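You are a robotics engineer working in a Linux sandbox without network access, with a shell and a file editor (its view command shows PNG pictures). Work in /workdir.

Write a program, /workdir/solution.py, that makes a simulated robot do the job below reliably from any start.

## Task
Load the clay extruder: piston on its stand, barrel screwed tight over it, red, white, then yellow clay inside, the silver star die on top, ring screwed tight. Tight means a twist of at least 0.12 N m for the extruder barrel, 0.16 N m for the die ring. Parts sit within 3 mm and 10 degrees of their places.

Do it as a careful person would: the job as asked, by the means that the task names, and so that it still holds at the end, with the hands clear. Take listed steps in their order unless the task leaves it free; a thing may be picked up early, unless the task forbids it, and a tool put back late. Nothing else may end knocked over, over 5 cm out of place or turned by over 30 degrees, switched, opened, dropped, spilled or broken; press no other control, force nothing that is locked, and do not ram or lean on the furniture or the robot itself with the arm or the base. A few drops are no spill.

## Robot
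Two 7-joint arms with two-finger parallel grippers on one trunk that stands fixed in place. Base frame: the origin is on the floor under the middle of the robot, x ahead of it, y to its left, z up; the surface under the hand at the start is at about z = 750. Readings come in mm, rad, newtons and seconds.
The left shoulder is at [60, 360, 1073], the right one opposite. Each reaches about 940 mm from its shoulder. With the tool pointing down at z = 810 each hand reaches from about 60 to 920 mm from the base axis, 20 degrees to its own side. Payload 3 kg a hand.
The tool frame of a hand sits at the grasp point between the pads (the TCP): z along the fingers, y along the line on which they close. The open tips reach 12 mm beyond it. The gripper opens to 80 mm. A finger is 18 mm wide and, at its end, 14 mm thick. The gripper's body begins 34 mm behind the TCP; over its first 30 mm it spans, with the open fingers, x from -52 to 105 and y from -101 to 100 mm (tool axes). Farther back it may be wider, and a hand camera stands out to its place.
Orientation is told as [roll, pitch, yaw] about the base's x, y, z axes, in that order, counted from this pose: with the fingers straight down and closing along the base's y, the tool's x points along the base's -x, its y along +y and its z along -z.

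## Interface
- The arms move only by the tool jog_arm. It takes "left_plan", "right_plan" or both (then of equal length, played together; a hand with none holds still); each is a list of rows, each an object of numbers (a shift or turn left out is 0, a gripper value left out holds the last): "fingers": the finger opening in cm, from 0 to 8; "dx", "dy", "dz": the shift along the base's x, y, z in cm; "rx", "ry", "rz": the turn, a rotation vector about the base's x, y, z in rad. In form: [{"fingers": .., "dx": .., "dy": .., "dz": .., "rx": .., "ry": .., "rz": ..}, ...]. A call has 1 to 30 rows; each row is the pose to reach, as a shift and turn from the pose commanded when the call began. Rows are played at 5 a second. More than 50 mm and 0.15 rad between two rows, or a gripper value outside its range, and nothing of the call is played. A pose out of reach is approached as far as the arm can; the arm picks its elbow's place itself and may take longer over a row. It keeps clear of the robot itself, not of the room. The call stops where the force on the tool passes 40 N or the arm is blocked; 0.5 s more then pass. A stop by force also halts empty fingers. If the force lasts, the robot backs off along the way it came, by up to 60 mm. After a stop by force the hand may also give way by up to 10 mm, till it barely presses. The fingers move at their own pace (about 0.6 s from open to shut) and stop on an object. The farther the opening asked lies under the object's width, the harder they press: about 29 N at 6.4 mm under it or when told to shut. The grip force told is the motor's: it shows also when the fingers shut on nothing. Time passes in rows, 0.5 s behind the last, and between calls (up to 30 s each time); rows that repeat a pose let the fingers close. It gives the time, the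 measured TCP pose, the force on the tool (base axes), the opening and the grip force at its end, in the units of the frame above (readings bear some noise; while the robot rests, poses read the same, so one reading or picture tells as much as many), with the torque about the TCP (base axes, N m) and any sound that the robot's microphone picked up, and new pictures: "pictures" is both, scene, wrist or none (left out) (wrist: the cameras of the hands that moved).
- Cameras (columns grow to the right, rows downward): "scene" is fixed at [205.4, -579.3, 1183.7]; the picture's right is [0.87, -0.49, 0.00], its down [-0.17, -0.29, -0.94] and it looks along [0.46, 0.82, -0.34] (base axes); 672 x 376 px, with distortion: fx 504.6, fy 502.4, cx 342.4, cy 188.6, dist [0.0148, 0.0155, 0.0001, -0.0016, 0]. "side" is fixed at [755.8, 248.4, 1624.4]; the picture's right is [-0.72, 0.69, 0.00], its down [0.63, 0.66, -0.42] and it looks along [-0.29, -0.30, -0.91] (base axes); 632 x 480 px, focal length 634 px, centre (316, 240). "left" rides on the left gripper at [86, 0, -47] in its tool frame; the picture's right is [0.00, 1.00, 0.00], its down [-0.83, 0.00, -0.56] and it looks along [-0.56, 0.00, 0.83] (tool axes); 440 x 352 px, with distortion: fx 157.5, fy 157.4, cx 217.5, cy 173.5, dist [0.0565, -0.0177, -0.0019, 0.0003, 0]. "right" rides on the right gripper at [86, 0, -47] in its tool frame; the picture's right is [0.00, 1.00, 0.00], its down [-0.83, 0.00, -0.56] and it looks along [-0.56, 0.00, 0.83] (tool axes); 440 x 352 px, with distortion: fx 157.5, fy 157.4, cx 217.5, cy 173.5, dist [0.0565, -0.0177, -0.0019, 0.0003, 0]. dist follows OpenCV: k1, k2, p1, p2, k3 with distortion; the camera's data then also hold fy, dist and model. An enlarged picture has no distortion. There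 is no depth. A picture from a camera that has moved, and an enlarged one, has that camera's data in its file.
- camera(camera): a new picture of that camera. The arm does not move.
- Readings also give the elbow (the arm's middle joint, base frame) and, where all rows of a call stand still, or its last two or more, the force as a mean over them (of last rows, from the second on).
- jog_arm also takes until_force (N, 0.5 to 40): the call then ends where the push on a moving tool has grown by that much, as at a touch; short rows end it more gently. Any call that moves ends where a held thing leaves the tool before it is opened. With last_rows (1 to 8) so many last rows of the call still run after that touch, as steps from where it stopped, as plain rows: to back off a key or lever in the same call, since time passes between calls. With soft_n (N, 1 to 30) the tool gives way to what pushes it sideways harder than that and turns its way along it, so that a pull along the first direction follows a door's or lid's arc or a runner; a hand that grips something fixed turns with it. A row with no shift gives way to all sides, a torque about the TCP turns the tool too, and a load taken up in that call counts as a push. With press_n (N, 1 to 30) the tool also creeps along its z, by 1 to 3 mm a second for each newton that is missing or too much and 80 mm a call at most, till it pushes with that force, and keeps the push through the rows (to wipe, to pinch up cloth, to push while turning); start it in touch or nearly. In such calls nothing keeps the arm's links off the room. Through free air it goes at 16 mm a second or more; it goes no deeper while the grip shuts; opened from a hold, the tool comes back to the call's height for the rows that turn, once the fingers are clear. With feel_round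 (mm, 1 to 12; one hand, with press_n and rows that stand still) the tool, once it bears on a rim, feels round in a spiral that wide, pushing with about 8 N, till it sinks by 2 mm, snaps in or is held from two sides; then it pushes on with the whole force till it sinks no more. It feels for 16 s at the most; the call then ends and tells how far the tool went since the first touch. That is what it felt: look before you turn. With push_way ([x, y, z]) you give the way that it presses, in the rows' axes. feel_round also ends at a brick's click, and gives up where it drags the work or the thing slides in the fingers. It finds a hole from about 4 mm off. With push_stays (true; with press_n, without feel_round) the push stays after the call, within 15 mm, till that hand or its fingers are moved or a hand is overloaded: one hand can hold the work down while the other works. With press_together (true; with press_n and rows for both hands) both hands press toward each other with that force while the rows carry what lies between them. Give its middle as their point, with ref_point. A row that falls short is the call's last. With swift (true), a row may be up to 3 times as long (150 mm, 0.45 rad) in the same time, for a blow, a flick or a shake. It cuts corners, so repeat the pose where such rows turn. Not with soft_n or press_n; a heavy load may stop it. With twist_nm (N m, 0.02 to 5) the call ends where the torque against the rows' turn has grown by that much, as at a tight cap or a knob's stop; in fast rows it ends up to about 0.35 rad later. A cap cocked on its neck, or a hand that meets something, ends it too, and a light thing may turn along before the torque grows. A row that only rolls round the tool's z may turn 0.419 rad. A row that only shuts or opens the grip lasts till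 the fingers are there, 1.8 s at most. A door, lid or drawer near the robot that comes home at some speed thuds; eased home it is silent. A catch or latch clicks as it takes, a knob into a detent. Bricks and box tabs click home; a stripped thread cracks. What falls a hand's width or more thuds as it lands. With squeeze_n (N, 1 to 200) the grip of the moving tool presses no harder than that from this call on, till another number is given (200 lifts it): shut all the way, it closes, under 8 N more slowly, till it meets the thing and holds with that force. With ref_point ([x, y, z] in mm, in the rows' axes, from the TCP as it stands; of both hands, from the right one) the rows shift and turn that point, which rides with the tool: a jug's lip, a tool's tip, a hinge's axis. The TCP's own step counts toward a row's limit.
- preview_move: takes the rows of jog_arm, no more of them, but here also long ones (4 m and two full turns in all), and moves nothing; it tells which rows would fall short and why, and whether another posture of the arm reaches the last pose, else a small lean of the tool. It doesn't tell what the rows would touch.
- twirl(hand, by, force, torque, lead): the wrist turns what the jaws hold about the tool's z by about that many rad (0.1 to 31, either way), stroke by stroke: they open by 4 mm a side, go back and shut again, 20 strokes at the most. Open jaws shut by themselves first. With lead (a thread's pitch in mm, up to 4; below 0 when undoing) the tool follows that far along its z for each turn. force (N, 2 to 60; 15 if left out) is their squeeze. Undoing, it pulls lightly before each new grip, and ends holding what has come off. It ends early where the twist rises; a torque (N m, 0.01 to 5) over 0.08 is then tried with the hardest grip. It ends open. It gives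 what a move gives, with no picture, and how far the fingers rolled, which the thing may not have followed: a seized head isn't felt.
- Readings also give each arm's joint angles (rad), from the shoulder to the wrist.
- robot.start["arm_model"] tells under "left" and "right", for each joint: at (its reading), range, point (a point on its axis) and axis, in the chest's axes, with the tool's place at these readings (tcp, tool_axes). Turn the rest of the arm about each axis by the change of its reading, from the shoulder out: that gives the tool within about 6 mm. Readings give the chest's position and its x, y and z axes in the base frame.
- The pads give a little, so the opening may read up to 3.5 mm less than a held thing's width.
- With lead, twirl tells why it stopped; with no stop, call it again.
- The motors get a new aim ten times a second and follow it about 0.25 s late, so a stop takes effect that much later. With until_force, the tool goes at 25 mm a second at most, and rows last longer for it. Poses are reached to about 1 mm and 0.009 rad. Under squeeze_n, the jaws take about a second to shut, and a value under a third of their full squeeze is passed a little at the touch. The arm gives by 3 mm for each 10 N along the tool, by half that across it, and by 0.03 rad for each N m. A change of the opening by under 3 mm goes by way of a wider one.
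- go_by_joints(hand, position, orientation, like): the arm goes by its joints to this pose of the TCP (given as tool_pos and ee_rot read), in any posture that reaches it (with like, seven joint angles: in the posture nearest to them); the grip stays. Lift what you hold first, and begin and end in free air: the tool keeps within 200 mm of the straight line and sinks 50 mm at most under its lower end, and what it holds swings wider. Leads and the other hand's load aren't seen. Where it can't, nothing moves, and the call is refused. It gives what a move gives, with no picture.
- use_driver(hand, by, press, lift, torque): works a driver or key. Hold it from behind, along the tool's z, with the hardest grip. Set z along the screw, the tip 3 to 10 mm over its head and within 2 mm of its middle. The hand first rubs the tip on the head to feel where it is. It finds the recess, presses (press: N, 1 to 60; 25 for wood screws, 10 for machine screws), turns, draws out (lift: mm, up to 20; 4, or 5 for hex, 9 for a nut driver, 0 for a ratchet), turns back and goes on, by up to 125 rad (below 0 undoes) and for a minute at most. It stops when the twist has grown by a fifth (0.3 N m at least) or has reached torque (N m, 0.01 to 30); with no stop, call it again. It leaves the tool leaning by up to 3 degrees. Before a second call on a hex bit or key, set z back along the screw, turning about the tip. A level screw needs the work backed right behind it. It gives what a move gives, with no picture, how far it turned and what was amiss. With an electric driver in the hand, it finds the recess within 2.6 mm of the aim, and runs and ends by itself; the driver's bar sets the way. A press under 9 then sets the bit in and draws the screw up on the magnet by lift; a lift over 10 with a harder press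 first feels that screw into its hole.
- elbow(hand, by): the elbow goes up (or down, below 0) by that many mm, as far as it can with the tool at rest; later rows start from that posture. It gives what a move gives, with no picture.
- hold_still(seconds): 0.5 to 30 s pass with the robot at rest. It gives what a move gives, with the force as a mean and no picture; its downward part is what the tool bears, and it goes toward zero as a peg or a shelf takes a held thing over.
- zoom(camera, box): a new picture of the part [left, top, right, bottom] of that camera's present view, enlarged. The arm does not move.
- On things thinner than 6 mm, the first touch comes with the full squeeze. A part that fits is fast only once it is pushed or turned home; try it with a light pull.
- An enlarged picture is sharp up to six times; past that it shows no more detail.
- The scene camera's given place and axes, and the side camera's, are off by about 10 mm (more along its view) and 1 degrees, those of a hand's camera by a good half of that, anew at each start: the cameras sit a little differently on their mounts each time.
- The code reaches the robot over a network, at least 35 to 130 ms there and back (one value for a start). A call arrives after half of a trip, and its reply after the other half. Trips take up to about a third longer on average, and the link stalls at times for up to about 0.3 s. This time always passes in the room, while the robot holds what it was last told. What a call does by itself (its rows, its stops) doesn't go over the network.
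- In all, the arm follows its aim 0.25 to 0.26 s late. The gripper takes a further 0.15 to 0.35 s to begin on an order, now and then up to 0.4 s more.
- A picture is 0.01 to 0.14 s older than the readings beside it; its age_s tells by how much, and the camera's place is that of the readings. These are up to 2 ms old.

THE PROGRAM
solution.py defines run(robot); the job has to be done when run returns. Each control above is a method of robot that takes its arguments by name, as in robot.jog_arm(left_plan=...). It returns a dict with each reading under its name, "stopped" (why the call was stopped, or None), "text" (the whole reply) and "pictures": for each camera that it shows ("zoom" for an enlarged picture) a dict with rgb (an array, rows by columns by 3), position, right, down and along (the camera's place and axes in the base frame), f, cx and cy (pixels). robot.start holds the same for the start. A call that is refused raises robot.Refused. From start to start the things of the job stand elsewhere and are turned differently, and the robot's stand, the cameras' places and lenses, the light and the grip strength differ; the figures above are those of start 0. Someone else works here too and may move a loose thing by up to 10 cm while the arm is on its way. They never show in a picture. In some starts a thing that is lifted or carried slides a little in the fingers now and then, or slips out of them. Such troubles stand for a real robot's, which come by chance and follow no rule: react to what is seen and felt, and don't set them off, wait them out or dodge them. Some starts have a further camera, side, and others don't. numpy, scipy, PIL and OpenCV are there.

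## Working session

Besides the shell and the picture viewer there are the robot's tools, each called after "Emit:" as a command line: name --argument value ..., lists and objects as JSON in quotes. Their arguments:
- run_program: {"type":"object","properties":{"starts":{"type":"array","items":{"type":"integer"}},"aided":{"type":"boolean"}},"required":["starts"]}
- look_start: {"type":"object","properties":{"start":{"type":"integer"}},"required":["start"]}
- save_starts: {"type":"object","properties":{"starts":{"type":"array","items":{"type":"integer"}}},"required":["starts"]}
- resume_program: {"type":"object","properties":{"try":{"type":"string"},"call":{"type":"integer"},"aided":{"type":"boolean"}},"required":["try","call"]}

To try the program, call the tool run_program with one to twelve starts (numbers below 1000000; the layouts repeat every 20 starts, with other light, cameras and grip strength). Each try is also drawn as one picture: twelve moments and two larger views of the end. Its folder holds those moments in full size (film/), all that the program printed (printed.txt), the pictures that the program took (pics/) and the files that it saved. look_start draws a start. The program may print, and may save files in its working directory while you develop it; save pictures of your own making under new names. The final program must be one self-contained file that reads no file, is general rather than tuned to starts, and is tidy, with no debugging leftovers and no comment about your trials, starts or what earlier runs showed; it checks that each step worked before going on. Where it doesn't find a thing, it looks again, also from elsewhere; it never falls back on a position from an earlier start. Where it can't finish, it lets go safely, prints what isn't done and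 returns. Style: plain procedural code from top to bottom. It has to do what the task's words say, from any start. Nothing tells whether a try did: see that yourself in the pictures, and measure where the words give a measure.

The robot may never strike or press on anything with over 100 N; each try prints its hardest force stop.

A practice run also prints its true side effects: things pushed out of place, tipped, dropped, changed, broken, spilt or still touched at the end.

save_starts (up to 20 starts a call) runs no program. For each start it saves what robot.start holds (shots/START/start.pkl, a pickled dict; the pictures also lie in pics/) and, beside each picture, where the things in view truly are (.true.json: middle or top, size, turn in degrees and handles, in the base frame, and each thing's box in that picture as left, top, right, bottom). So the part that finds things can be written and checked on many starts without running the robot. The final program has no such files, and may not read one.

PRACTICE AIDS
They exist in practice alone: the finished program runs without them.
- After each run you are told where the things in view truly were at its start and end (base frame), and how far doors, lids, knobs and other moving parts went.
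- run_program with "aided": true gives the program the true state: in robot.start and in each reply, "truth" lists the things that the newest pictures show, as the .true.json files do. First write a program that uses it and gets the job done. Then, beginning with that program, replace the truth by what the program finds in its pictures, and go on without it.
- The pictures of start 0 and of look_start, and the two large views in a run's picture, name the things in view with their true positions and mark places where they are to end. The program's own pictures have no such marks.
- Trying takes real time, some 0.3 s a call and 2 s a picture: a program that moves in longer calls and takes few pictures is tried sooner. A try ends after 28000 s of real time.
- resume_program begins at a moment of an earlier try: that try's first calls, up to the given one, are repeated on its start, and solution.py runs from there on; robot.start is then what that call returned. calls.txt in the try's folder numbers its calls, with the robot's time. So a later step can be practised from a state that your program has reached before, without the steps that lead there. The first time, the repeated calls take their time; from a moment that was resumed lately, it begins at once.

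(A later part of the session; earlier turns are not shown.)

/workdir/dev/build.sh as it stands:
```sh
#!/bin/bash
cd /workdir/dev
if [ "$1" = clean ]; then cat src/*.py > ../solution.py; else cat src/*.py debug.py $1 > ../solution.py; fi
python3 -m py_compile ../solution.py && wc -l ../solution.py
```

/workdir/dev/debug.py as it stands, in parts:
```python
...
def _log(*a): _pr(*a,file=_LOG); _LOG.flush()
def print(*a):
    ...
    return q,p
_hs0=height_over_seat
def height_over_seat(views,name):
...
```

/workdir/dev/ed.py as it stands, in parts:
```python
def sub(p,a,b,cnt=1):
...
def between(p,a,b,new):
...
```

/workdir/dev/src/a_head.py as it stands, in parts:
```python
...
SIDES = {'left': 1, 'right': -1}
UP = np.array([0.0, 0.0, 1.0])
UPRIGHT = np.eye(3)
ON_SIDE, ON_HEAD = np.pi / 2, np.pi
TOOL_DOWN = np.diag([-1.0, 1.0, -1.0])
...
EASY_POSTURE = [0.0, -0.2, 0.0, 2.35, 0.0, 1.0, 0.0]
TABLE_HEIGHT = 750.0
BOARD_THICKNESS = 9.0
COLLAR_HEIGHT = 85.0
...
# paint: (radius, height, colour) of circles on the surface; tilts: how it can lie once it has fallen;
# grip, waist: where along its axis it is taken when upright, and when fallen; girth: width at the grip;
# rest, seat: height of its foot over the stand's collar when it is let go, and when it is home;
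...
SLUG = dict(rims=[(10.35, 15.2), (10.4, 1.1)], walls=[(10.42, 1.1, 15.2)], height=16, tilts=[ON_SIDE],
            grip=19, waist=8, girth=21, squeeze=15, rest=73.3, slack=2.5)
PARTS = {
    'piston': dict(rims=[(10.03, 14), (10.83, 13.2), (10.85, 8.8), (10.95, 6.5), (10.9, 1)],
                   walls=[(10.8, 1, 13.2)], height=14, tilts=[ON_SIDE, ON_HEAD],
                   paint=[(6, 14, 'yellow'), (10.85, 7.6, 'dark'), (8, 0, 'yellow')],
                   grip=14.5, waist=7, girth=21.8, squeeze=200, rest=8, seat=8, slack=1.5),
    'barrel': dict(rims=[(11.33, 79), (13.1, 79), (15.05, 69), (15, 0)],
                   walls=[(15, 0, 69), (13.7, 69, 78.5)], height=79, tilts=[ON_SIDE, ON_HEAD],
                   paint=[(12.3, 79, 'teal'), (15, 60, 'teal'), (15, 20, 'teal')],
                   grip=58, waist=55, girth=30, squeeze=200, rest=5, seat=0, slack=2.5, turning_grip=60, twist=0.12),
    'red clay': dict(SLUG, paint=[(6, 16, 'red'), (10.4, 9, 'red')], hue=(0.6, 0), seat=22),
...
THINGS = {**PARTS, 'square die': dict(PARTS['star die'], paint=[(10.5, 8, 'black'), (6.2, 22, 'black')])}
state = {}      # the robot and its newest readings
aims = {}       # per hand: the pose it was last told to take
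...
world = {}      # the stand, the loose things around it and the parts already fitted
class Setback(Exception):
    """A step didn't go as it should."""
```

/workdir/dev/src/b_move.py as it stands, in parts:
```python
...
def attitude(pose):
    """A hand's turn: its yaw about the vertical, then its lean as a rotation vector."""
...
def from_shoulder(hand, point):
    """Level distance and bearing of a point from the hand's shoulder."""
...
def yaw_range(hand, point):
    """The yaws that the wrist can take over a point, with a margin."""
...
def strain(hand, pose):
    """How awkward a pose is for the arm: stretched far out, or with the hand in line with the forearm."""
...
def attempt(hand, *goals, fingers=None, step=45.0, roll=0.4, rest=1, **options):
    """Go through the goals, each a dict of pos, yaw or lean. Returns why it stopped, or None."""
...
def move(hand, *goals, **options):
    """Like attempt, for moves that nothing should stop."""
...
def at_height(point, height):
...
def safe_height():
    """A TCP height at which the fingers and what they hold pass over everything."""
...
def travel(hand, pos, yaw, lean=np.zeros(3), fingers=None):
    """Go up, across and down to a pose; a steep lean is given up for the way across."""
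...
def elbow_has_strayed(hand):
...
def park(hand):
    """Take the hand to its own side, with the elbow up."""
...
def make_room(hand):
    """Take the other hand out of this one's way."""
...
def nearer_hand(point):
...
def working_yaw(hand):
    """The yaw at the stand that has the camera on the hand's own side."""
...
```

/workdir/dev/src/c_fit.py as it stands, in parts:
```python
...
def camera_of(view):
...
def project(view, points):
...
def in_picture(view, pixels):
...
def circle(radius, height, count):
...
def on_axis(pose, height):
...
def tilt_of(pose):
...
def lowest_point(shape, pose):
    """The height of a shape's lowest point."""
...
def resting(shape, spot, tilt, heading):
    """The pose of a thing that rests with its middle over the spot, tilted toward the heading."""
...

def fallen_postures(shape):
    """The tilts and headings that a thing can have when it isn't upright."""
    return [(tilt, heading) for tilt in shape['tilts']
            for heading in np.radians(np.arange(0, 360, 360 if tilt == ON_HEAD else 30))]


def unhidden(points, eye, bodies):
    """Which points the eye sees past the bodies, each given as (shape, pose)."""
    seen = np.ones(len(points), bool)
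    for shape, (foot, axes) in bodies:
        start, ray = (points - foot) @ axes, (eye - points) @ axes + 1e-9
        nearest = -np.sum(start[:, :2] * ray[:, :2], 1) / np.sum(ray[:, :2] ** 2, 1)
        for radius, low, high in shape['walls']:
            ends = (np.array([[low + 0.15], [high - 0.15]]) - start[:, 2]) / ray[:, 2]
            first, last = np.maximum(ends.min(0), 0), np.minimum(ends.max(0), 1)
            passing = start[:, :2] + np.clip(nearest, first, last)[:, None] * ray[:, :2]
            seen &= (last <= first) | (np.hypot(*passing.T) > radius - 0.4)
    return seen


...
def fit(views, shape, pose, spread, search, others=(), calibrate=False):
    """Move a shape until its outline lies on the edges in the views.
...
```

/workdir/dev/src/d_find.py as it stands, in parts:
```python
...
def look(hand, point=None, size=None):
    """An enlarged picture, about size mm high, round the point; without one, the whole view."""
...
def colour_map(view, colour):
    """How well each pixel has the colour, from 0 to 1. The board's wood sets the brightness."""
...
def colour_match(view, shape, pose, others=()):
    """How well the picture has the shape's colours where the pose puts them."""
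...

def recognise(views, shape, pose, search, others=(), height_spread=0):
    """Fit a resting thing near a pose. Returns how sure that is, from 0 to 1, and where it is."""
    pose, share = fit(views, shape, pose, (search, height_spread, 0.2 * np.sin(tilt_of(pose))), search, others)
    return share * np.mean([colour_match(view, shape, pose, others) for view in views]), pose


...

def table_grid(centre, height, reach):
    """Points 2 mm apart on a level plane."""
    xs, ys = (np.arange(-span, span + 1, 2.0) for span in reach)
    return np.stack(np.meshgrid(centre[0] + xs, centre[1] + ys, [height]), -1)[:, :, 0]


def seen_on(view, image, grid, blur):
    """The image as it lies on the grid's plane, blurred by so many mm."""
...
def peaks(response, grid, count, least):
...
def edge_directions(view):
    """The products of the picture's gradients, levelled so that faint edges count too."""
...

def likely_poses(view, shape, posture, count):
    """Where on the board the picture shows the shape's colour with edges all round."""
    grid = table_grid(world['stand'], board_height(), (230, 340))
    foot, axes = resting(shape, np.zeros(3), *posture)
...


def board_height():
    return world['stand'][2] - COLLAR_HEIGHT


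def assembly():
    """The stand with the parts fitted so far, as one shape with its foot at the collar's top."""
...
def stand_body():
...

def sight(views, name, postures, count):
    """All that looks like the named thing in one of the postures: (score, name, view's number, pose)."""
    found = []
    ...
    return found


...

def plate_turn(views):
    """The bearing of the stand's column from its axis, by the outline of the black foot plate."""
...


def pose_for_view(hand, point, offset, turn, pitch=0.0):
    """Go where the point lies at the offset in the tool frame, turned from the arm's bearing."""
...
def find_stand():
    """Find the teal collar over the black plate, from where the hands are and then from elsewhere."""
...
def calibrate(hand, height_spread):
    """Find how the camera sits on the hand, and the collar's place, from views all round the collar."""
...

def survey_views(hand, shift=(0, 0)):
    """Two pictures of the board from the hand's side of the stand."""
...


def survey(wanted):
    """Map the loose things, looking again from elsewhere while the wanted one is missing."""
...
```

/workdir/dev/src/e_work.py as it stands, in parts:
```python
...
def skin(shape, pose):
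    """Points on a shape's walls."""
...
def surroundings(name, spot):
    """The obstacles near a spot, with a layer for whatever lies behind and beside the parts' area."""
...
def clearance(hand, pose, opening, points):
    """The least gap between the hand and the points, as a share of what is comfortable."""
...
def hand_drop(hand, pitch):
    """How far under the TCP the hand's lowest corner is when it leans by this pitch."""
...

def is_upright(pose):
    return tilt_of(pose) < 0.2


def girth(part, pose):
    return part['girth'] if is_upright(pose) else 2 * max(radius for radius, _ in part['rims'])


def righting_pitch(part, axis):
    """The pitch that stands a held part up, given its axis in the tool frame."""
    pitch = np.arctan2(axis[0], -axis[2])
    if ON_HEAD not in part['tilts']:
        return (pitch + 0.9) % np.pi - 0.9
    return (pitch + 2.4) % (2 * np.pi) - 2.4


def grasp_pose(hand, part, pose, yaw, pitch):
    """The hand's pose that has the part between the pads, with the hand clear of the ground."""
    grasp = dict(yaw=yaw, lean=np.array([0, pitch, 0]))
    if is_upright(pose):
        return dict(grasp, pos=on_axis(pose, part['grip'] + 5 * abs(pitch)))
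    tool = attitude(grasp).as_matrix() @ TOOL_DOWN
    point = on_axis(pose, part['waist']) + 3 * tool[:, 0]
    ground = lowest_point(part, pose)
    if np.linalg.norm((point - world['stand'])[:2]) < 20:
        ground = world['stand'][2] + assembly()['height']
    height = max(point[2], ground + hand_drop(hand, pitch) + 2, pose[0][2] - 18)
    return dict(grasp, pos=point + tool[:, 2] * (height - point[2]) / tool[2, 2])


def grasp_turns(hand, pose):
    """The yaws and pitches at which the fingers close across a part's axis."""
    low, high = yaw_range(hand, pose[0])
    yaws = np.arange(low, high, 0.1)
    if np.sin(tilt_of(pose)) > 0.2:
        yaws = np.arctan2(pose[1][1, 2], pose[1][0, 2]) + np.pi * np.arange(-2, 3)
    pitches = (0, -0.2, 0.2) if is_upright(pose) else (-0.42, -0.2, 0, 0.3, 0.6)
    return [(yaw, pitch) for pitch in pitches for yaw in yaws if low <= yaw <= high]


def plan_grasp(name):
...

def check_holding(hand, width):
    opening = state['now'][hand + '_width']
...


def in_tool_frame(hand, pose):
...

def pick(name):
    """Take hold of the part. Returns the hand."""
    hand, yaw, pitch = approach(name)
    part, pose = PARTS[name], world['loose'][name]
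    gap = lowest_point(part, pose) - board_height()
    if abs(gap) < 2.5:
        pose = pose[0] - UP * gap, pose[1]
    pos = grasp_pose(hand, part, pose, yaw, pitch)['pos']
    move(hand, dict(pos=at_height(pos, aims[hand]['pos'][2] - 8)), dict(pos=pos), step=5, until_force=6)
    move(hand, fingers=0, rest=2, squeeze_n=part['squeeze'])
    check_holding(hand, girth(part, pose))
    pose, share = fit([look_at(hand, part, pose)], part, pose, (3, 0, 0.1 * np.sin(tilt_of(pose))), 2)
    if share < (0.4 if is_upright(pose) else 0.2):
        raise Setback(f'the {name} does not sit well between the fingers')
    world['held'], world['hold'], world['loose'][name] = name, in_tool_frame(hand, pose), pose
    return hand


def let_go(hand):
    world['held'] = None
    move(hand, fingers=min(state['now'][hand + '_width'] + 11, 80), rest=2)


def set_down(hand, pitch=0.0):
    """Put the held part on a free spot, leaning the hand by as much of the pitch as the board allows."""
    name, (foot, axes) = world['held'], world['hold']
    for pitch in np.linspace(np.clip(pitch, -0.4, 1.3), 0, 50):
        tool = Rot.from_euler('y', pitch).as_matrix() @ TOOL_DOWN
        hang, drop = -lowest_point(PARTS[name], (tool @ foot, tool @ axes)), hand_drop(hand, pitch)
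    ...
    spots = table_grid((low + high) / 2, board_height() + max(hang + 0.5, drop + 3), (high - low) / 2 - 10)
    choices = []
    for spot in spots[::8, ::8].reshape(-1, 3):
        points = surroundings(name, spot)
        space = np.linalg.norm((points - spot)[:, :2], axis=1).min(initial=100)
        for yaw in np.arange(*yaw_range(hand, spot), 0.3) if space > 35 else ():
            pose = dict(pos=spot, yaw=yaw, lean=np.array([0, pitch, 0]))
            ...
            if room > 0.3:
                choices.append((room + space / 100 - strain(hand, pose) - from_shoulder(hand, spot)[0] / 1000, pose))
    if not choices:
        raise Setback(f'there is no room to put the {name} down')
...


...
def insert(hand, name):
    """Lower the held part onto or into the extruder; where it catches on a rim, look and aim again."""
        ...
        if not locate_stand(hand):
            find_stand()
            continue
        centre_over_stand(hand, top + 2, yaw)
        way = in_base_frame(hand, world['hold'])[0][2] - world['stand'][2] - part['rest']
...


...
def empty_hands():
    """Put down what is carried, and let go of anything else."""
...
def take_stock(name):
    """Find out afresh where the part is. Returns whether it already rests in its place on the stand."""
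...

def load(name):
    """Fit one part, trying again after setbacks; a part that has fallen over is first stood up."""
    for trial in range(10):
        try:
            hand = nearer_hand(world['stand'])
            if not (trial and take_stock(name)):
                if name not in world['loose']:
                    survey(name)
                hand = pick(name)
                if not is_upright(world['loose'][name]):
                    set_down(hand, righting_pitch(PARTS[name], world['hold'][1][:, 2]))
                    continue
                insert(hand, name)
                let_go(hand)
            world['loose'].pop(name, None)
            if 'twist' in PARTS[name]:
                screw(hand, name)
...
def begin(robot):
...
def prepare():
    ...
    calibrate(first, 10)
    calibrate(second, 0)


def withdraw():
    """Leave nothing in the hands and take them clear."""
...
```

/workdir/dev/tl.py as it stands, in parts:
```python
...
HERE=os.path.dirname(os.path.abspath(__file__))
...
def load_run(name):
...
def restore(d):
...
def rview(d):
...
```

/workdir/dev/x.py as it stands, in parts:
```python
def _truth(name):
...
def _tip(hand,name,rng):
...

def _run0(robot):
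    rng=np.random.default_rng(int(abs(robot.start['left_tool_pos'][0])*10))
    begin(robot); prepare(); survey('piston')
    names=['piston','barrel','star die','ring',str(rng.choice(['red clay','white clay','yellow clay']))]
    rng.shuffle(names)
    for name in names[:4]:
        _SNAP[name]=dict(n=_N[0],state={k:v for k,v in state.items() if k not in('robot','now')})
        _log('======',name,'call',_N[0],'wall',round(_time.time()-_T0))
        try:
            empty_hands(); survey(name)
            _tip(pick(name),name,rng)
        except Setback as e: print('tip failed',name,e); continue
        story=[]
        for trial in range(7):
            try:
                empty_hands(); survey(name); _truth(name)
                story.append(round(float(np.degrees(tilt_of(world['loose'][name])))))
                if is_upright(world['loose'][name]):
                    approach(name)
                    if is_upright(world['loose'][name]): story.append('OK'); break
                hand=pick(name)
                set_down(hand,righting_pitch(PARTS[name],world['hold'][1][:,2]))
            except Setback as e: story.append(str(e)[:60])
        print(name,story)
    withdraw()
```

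View /workdir/view/v.png

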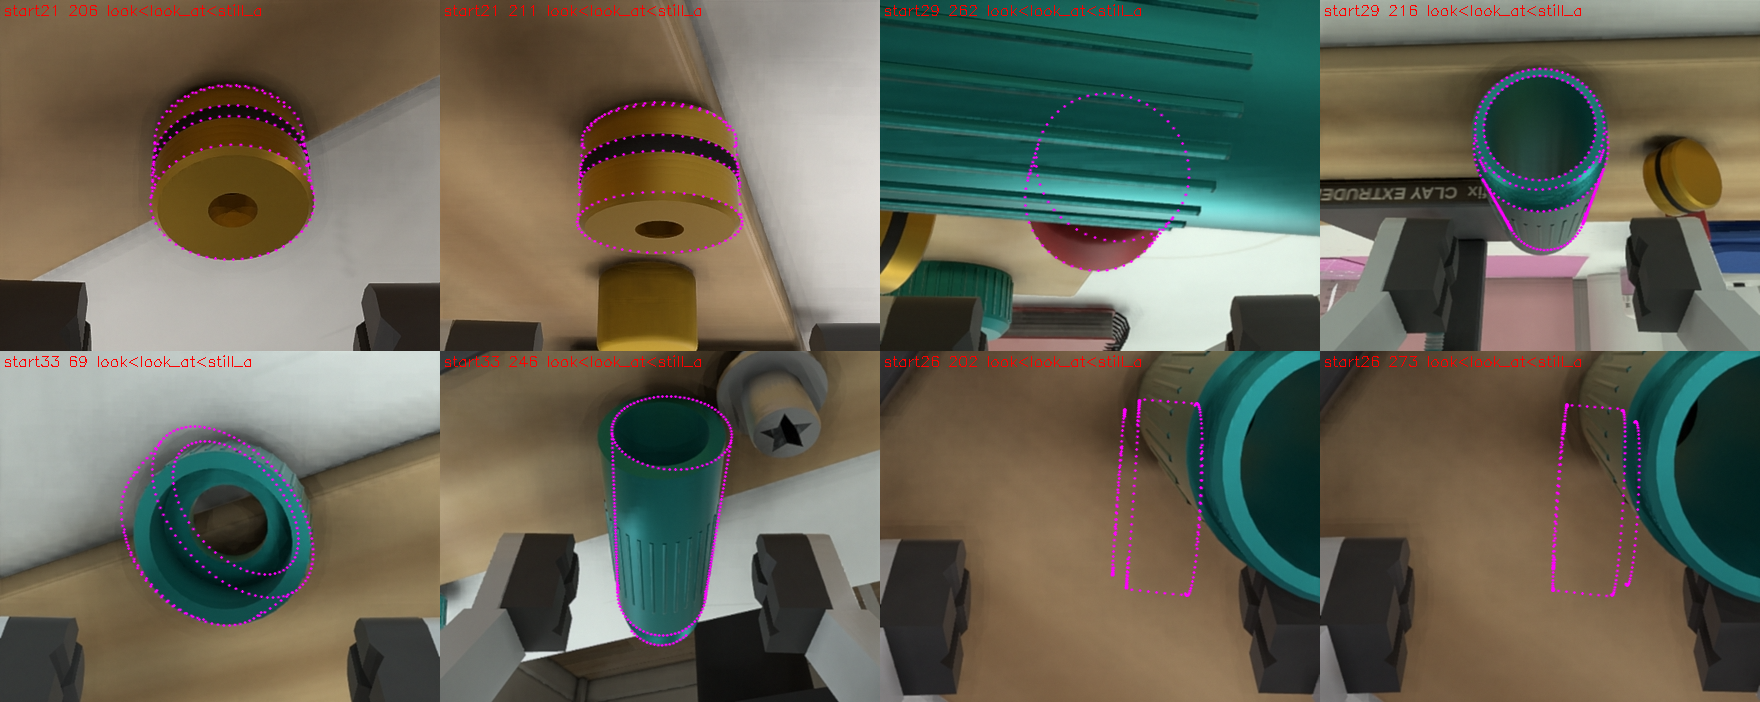

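```bash
cd /workdir/dev && rm -rf src_v2 && cp -r src src_v2 && python3 - <<'E'
from ed import *
# ---- shapes
sub('a_head.py',"(10.95, 6.5), (10.9, 1)],","(10.95, 6.5), (10.9, 1), (3.3, 0)],")
sub('a_head.py',"(15.05, 69), (15, 0)],","(15.05, 69), (15, 0), (11.3, 0)],")
sub('a_head.py',"waist=8,","waists=[8],")
sub('a_head.py',"waist=7,","waists=[7],",0)
sub('a_head.py',"waist=55,","waists=[58, 42, 26],")
sub('a_head.py',"# grip, waist:","# grip, waists:")
between('c_fit.py','def fallen_postures','def unhidden','''def postures(shape):
    """The tilts and headings in which a part can rest."""
    return [(tilt, heading) for tilt in (0, *shape['tilts'])
            for heading in np.radians(np.arange(0, 360, 360 if tilt in (0, ON_HEAD) else 12))]


''')
# ---- finding
between('d_find.py','def recognise','def table_grid','''def recognise(views, shape, pose, spread, others=()):
    """Fit a thing near a pose. Returns how sure that is, from 0 to 1, and where it is."""
    pose, share = fit(views, shape, pose, spread, spread[0], others)
    return share * np.mean([colour_match(view, shape, pose, others) for view in views]), pose


def examine(views, shape, spot, others=()):
    """Like recognise, for a part that may rest in any posture at about this spot."""
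    spread = 12 + shape['height'] / 3, 8, 0.2
    results = [recognise(views, shape, resting(shape, spot, *posture), spread, others) for posture in postures(shape)]
    score, pose = max(results, key=lambda result: result[0])
    upright = recognise(views, shape, (pose[0], UPRIGHT), (3, 3, 0), others)
    return upright if tilt_of(pose) < 0.2 and upright[0] > score - 0.08 else (score, pose)


''')
between('d_find.py','def likely_poses','def board_height','''def board_grid():
    return table_grid(world['stand'], board_height(), (230, 340))


def likeness(view, shape, height):
    """How much each point of the board's grid shows the shape's colour, that high, with edges all round."""
    levels = [board_grid() + UP * height * share for share in (0.4, 0.7, 1)]
    fill = np.mean([seen_on(view, colour_map(view, shape['paint'][0][2]), level, 6) for level in levels], 0)
    xx, xy, yy = cv2.split(seen_on(view, edge_directions(view), levels[-1], 9))
    return fill * np.sqrt(np.abs(xx * yy - xy ** 2))


''')
between('d_find.py','def sight','def plate_turn','''def sight(views, names):
    """All that looks like one of the named things standing upright: (score, name, view's number, pose)."""
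    found = []
    for name in names:
        for number, view in enumerate(views):
            for spot in peaks(likeness(view, THINGS[name], THINGS[name]['height']), board_grid(), 5, 0.008):
                score, pose = recognise([view], THINGS[name], (spot, UPRIGHT), (9, 0, 0), [stand_body()])
                found += [(score, name, number, pose)] * bool(score > 0.2)
    return sorted(found, key=lambda sighting: -sighting[0])


def identify(sightings):
    """Give each thing the place that suits it best, no two the same. Returns the poses by name."""
    names, places, scores, poses = list(THINGS), [], {}, {}
    for score, name, number, pose in sightings:
        near = [index for index, place in enumerate(places) if np.linalg.norm(place - pose[0]) < 14]
        if not near:
            places.append(pose[0])
        key = names.index(name), near[0] if near else len(places) - 1
        scores.setdefault(key, {}).setdefault(number, score)
        poses.setdefault(key, pose)
    table = np.zeros((len(names), len(places)))
    for key, by_view in scores.items():
        table[key] = sum(score ** 4 for score in by_view.values())
    return {names[row]: poses[row, column] for row, column in zip(*linear_sum_assignment(-table))
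            if table[row, column] > 0.4 ** 4}


''')
between('d_find.py','def survey_views',None,'''def survey(shift=(0, 0)):
    """Map the upright loose things from both sides of the stand. Returns the views and the sightings."""
    middle, views = at_height(world['stand'], board_height()), []
    for hand in sorted(SIDES, key=lambda hand: abs(aims[hand]['pos'][1])):
        make_room(hand)
        travel(hand, middle + [shift[0] - 50, (shift[1] + 125) * SIDES[hand], 235], 0.0)
        views += [look(hand, middle + [-25, across * SIDES[hand], 0], 280) for across in (150, -30)]
    sightings = sight(views, [name for name in THINGS if name not in world['fitted']])
    world['loose'], world['turn'] = identify(sightings), plate_turn(views)
    spots = [world['stand']] + [pose[0] for pose in world['loose'].values()]
    world.setdefault('area', (np.min(spots, 0)[:2], np.max(spots, 0)[:2]))
    return views, sightings


def likely_spots(views, name):
    """Where the part may lie: where it seems to stand, then where its colour shows and nothing else stands."""
    part, loose = PARTS[name], world['loose']
    responses = [likeness(view, part, min(part['height'], part['girth'])) for view in views]
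    response = np.sqrt(np.maximum(*responses[:2]) * np.maximum(*responses[2:])) + 0.1 * np.max(responses, 0)
    known = [world['stand']] + [pose[0] for pose in loose.values()]
    spots = [spot for spot in peaks(response, board_grid(), 12, 0.002)
             if np.linalg.norm((known - spot)[:, :2], axis=1).min() > 18]
    return [loose[other][0] for other in [name] if other in loose] + spots[:3] + [
        loose[other][0] for other in look_alikes(name) if other in loose]


def look_alikes(name):
    colour = THINGS[name]['paint'][0][2]
    return [other for other, shape in THINGS.items()
            if other != name and other not in world['fitted'] and shape['paint'][0][2] == colour]


def study(name, spot):
    """Look at a spot from three sides. Returns the pose of the part if that is what lies there."""
    hand, part = nearer_hand(spot), PARTS[name]
    make_room(hand)
    views = []
    for offset in ((-50, 0, 220), (40, 110 * SIDES[hand], 220), (86, 0, 220)):
        travel(hand, *pose_for_view(hand, spot, offset, -1.75))
        views.append(look(hand, spot + 10 * UP, 110 + part['height']))
    score, pose = examine(views, part, spot, [stand_body()])
    middle = at_height(on_axis(pose, part['height'] / 2), lowest_point(part, pose))
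    rivals = [recognise(views, THINGS[other], (middle, UPRIGHT), (20, 0, 0), [stand_body()])
              for other in look_alikes(name)]
    overlapping = [rival for rival, (foot, _) in rivals if np.linalg.norm(foot - middle) < 18]
    return pose if score > max([0.45, *overlapping]) else None


def search(name):
    """Find a part wherever and however it lies, looking from more places while it is missing."""
    for shift in ((0, 0), (-70, 90), (50, -70)):
        views, sightings = survey(shift)
        for spot in likely_spots(views, name):
            pose = study(name, spot) if from_shoulder(nearer_hand(spot), spot)[0] < REACH else None
            if pose:
                middle = on_axis(pose, PARTS[name]['height'] / 2)
                rest = [seen for seen in sightings if seen[1] != name and np.hypot(*(seen[3][0] - middle)[:2]) > 14]
                world['loose'] = {**identify(rest), name: pose}
                return
    raise Setback(f'the {name} is not to be seen')
''')
sub('a_head.py',"TABLE_HEIGHT = 750.0\n","REACH = 820.0\nTABLE_HEIGHT = 750.0\n")
# ---- grasping
between('e_work.py','def is_upright','def check_holding','''def is_upright(pose):
    return tilt_of(pose) < 0.08


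def width_along(part, pose, direction):
    """How wide the part is for fingers that close in this direction."""
    if is_upright(pose):
        return part['girth']
    return part['height'] if abs(pose[1][:, 2] @ direction) > 0.7 else 2 * max(part['rims'])[0]


def righting(hand, part, hold):
    """How best to put a held part down: the hand's pitch, the TCP's height, and the quarter turns then left to do."""
    choices = []
    for pitch in np.arange(-26, 27) * 0.05:
        tool = Rot.from_euler('y', pitch).as_matrix() @ TOOL_DOWN
        pose = tool @ hold[0], tool @ hold[1]
        hang, drop = -lowest_point(part, pose), hand_drop(hand, pitch)
        tilt = tilt_of(pose) if ON_HEAD in part['tilts'] else min(tilt_of(pose), np.pi - tilt_of(pose))
        turns = round(tilt / ON_SIDE)
        askew = abs(tilt - turns * ON_SIDE)
        if drop < hang + 1 and askew < np.arctan2(part['girth'], part['height']) - 0.15 or pitch == 0:
            choices.append((turns + askew, pitch, max(hang + 0.5, drop + 3)))
    left, pitch, height = min(choices)
    return pitch, height, left


def grasp_pose(hand, part, pose, yaw, pitch, waist):
    """The hand's pose that has the part between the pads, with the hand clear of the ground."""
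    grasp = dict(yaw=yaw, lean=np.array([0, pitch, 0]))
    if is_upright(pose):
        return dict(grasp, pos=on_axis(pose, part['grip'] + 5 * abs(pitch)))
    tool = attitude(grasp).as_matrix() @ TOOL_DOWN
    point = on_axis(pose, waist)
    ground = lowest_point(part, pose)
    if np.linalg.norm((point - world['stand'])[:2]) < 20 and ground > world['stand'][2] - 10:
        ground = world['stand'][2] + assembly()['height']
    height = max(point[2], ground + hand_drop(hand, pitch) + 2, pose[0][2] - 18)
    return dict(grasp, pos=point + tool[:, 2] * (height - point[2]) / tool[2, 2])


def ways_to_take(hand, part, pose):
    """The yaws, pitches and places on a part's axis at which the fingers meet it squarely."""
    low, high = yaw_range(hand, pose[0])
    yaws = np.arange(low, high, 0.1)
    if np.sin(tilt_of(pose)) > 0.12:
        by_its_ends = part['height'] < 20 and abs(tilt_of(pose) - ON_SIDE) < 0.15
        yaws = np.arctan2(pose[1][1, 2], pose[1][0, 2]) + np.pi * np.arange(-2, 2.1, 0.5 if by_its_ends else 1)
    waists = part['waists'][:1 if is_upright(pose) else None]
    return [(yaw, pitch, waist) for pitch in (-0.42, -0.2, 0, 0.2, 0.4, 0.6) for waist in waists
            for yaw in yaws if low <= yaw <= high]


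def plan_grasp(name):
    """The hand and the way to take the part with the most room to spare and the least ado."""
    part, pose, choices = PARTS[name], world['loose'][name], []
    points, own = surroundings(name, on_axis(pose, part['height'] / 2)), skin(part, pose)
    for hand in SIDES:
        for yaw, pitch, waist in ways_to_take(hand, part, pose):
            grasp = grasp_pose(hand, part, pose, yaw, pitch, waist)
            tool = attitude(grasp).as_matrix() @ TOOL_DOWN
            room = clearance(hand, grasp, width_along(part, pose, tool[:, 1]) + 10, points)
            if room < 0.1 or clearance(hand, grasp, 200, own) < 0.1:
                continue
            effort = strain(hand, grasp) + strain(hand, dict(pos=world['stand'], yaw=0, lean=np.zeros(3)))
            effort += from_shoulder(hand, pose[0])[0] / 1000 + 0.03 * abs(yaw - working_yaw(hand))
            effort += 0.3 * sum(other == hand and abs(turn - yaw) < 0.5 for other, turn in world['tried'])
            if is_upright(pose):
                effort += 2 * abs(pitch)
            else:
                effort += 1.5 * righting(hand, part, ((pose[0] - grasp['pos']) @ tool, tool.T @ pose[1]))[2]
            choices.append((room - effort, hand, (yaw, pitch, waist)))
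    if not choices:
        raise Setback(f'there is no room for the hand at the {name}')
    _, hand, way = max(choices)
    world['tried'].append((hand, way[0]))
    return hand, way


def check_neighbours(hand, name):
    """From above the part: the things around it must still be where they were seen."""
    spot = world['loose'][name][0]
    view = look(hand, spot, 220)
    bodies = {other: (THINGS[other], pose) for other, pose in world['loose'].items()}
    for other, (shape, pose) in bodies.items():
        around = [stand_body()] + [body for key, body in bodies.items() if key != other]
        rim = on_axis(pose, shape['height']) + circle(15, 0, 8)
        in_sight = in_picture(view, project(view, rim)).all() and unhidden(rim, camera_of(view)[0], around).all()
        if other != name and in_sight and np.linalg.norm(pose[0] - spot) < 120:
            if recognise([view], shape, pose, (3, 0, 0), around)[0] < 0.15:
                raise Setback(f'the {other} has been moved')


def look_at(hand, part, pose):
    return look(hand, on_axis(pose, part['height'] / 2), max(1.25 * part['height'], 2 * part['girth'], 48))


def measure_closely(hand, name):
    """The pose of an upright part under the hand. It must not look more like another, or itself upside down."""
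    part, before = PARTS[name], world['loose'][name]
    views = [look_at(hand, part, before)]
    score, pose = recognise(views, part, before, (10, 5, 0), [stand_body()])
    rivals = [(THINGS[other], before) for other in look_alikes(name)]
    rivals += [(part, resting(part, before[0], ON_HEAD, 0))] * (ON_HEAD in part['tilts'])
    if score < max([0.5] + [recognise(views, *rival, (10, 0, 0), [stand_body()])[0] for rival in rivals]):
        raise Setback(f'the {name} is not as it was seen')
    return pose


def approach(hand, name, grasp, opening):
    """Bring the open hand close over the part, slowly where it is among taller things."""
    pose = world['loose'][name]
    make_room(hand)
    if elbow_has_strayed(hand):
        park(hand)
    close = max(pose[0][2], on_axis(pose, PARTS[name]['height'])[2], grasp['pos'][2] - 3) + 28
    high = max(safe_height(), board_height() + 150, close + 20)
    travel(hand, at_height(grasp['pos'], high), grasp['yaw'], grasp['lean'], fingers=opening)
    check_neighbours(hand, name)
    tallest = board_height() + max(THINGS[other]['height'] for other in world['loose'])
    move(hand, dict(pos=at_height(grasp['pos'], max(close, tallest + 20))))
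    if close < tallest + 20:
        move(hand, dict(pos=at_height(grasp['pos'], close)), step=5, until_force=6)


''')
between('e_work.py','def pick','def let_go','''def pick(name):
    """Take hold of the part. Returns the hand."""
    part, pose = PARTS[name], world['loose'][name]
    hand, way = plan_grasp(name)
    grasp = grasp_pose(hand, part, pose, *way)
    width = width_along(part, pose, attitude(grasp).apply([0, 1, 0]))
    approach(hand, name, grasp, width + 10)
    if is_upright(pose):
        pose = measure_closely(hand, name)
    gap = lowest_point(part, pose) - board_height()
    if abs(gap) < 2.5:
        pose = pose[0] - UP * gap, pose[1]
    pos = grasp_pose(hand, part, pose, *way)['pos']
    if attempt(hand, dict(pos=at_height(pos, aims[hand]['pos'][2] - 8)), dict(pos=pos), step=5, until_force=6):
        if aims[hand]['pos'][2] > pos[2] + 6:
            raise Setback(f'the fingers meet something on their way to the {name}')
        move(hand, dict(pos=aims[hand]['pos'] + UP))
    move(hand, fingers=0, rest=2, squeeze_n=part['squeeze'])
    check_holding(hand, width)
    if is_upright(pose):
        pose, share = fit([look_at(hand, part, pose)], part, pose, (3, 0, 0), 2)
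        if share < 0.4:
            raise Setback(f'the {name} does not sit well between the fingers')
    world['held'], world['hold'] = name, in_tool_frame(hand, pose)
    return hand


''')
between('e_work.py','def set_down','    choices = []\n    for spot in spots','''def set_down(hand):
    """Put the held part on a free spot, as near to upright as the hand can lean there."""
    name = world['held']
    pitch, height, _ = righting(hand, PARTS[name], world['hold'])
    low, high = world['area']
    spots = table_grid((low + high) / 2, board_height() + height, (high - low) / 2 - 10)
''')
sub('e_work.py',"""                choices.append((room + space / 100 - strain(hand, pose) - from_shoulder(hand, spot)[0] / 1000, pose))
""","""                effort = strain(hand, pose) + from_shoulder(hand, spot)[0] / 1000
                choices.append((room + space / 100 + min(apart, 140) / 200 - effort, pose))
""")
sub('e_work.py',"""        for yaw in np.arange(*yaw_range(hand, spot), 0.3) if""","""        apart = np.linalg.norm((spot - world['stand'])[:2])
        for yaw in np.arange(*yaw_range(hand, spot), 0.3) if""")
sub('e_work.py',"""        find_stand()
    survey(name)
    return False""","""        find_stand()
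    search(name)
    return False""")
between('e_work.py','def load','            world[\'loose\'].pop','''def load(name):
    """Fit one part, trying again after setbacks; one that has fallen over or is hard to get at is put right first."""
    world['tried'] = []
    for trial in range(10):
        try:
            hand = nearer_hand(world['stand'])
            if not (trial and take_stock(name)):
                if name not in world['loose']:
                    search(name)
                hand = pick(name)
                if not is_upright(world['loose'][name]) or np.linalg.norm(aims[hand]['lean']) > 0.3:
                    set_down(hand)
                    continue
                insert(hand, name)
                let_go(hand)
''')
sub('e_work.py',"    calibrate(second, 0)\n","    calibrate(second, 0)\n    survey()\n")
E
cat > t14.py <<'E'
# candidate spots on the recorded survey views of the tipping test
from tl import *
import re,ast
for run in sorted(glob.glob(HERE+'/../runs/023_*')):
    D=load_run(run.split('/')[-1]); n=0; seen=set()
    for l in open(run+'/log.txt'):
        m=re.match(r'(\d+) ',l)
        if m: n=int(m[1])
        if l.startswith('======'): name=l[7:].split(' call')[0]
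        if l.startswith('TRUTH'):
            cs=[np.array(c) for _,c in ast.literal_eval(l[6:])]
            if 'clay' in name: cs=[c for c in cs if c[2]!=767]
            if not cs or (name,tuple(cs[0])) in seen: continue
            seen.add((name,tuple(cs[0])))
            ds=[d for d in D['views'] if d['n']<=n and 'survey_views' in d['where']][-4:]
            restore(ds[-1]); vs=[rview(d) for d in ds]
            world['loose']=identify(sight(vs,list(THINGS)))
            print(run[-2:],name,cs[0],'up' if name in world['loose'] else '--',[int(min(np.hypot(*(s-c)[:2]) for c in cs)) for s in likely_spots(vs,name)])
E
python3 t14.py
```

```text
21 barrel [642.  73. 774.] -- [25, 34, 128, 104]
21 barrel [608.  91. 774.] up [12, 31, 23, 166, 134]
21 piston [588. -47. 766.] up [0, 63]
21 piston [606. -67. 770.] up [1, 80]
21 piston [600. -59. 766.] up [2, 72]
21 red clay [ 721. -141.  769.] up [3, 382, 383]
21 ring [710.  99. 766.] up [0, 127, 74, 106, 92]
21 ring [687.  44. 766.] up [0, 117, 59, 72, 80]
21 ring [ 648. -121.  777.] up [203, 1, 228, 156, 209]
21 ring [ 652. -133.  766.] up [1, 211, 161, 118, 238]
23 star die [ 707. -110.  770.] up [0, 254, 88, 189]
23 ring [603. 130. 766.] up [1, 162, 201, 165, 135]
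23 ring [622. 152. 777.] up [167, 2, 137, 173, 112]
23 red clay [673. 127. 769.] up [0, 161, 161]
26 yellow clay [616.  24. 769.] up [0, 277]
26 ring [611.  81. 766.] up [112, 11, 91, 188, 82]
26 ring [ 622. -184.  777.] up [227, 2, 282, 182, 219]
29 piston [630. 113. 770.] up [0, 127]
29 barrel [616.  68. 774.] -- [27, 30, 11, 132]
29 red clay [701. 133. 769.] up [0, 155]
29 red clay [597.  92. 769.] up [0, 215, 188]
29 star die [633. -78. 770.] up [0, 255, 192, 126]
33 ring [575.  -9. 764.] up [0, 175, 194, 302, 110]
33 red clay [ 725. -186.  769.] up [2, 375, 377]
33 barrel [ 592. -140.  774.] -- [32, 28, 145, 132]
33 star die [678.  23. 770.] up [0, 96, 171, 88]
39 barrel [672. -21. 774.] up [4, 30, 31, 107, 229]
39 barrel [725. -52. 774.] -- [29, 33, 124, 275]
39 star die [642.  79. 770.] up [1, 171, 127, 153]
39 ring [634. 254. 766.] up [3, 319, 326, 190]
39 ring [626. 234. 777.] up [314, 302, 5, 181]
39 ring [624. 232. 766.] up [0, 302, 312, 181]
```

```bash
cd /workdir/dev && python3 - <<'E'
s=open('x.py').read()
i=s.index('def _run0')
s=s[:i]+'''def _run0(robot):
    rng=np.random.default_rng(int(abs(robot.start['left_tool_pos'][0])*10))
    begin(robot); prepare()
    names=['piston','barrel','ring',str(rng.choice(['red clay','white clay','yellow clay']))]
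    rng.shuffle(names)
    for name in names[:4]:
        _SNAP[name]=dict(n=_N[0],state={k:v for k,v in state.items() if k not in('robot','now')})
        _log('======',name,'call',_N[0],'wall',round(_time.time()-_T0)); world['tried']=[]
        try:
            empty_hands()
            if name not in world['loose']: search(name)
            _tip(pick(name),name,rng)
        except Setback as e: print('tip failed',name,str(e)[:40])
        story=[]
        for trial in range(7):
            try:
                empty_hands(); _truth(name); search(name)
                story.append(round(float(np.degrees(tilt_of(world['loose'][name])))))
                hand=pick(name)
                if is_upright(world['loose'][name]) and np.linalg.norm(aims[hand]['lean'])<0.3:
                    let_go(hand); move(hand,dict(pos=at_height(aims[hand]['pos'],safe_height()))); story.append('OK'); break
                set_down(hand)
            except Setback as e: story.append(f"{_N[0]}:"+str(e).replace(name,'').replace('the ','')[:32])
        print(name,story)
    withdraw()
'''
open('x.py','w').write(s)
s=open('debug.py').read()
s=s.replace("_hs0=height_over_seat","""_st0=study
def study(name,spot):
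    p=_st0(name,spot); _log('     STUDY',name,spot.round(0),'->',None if p is None else (on_axis(p,PARTS[name]['height']/2).round(1),p[1][:,2])); return p
_hs0=height_over_seat""")
open('debug.py','w').write(s)
E
./build.sh x.py
```

```text
1309 ../solution.py
```

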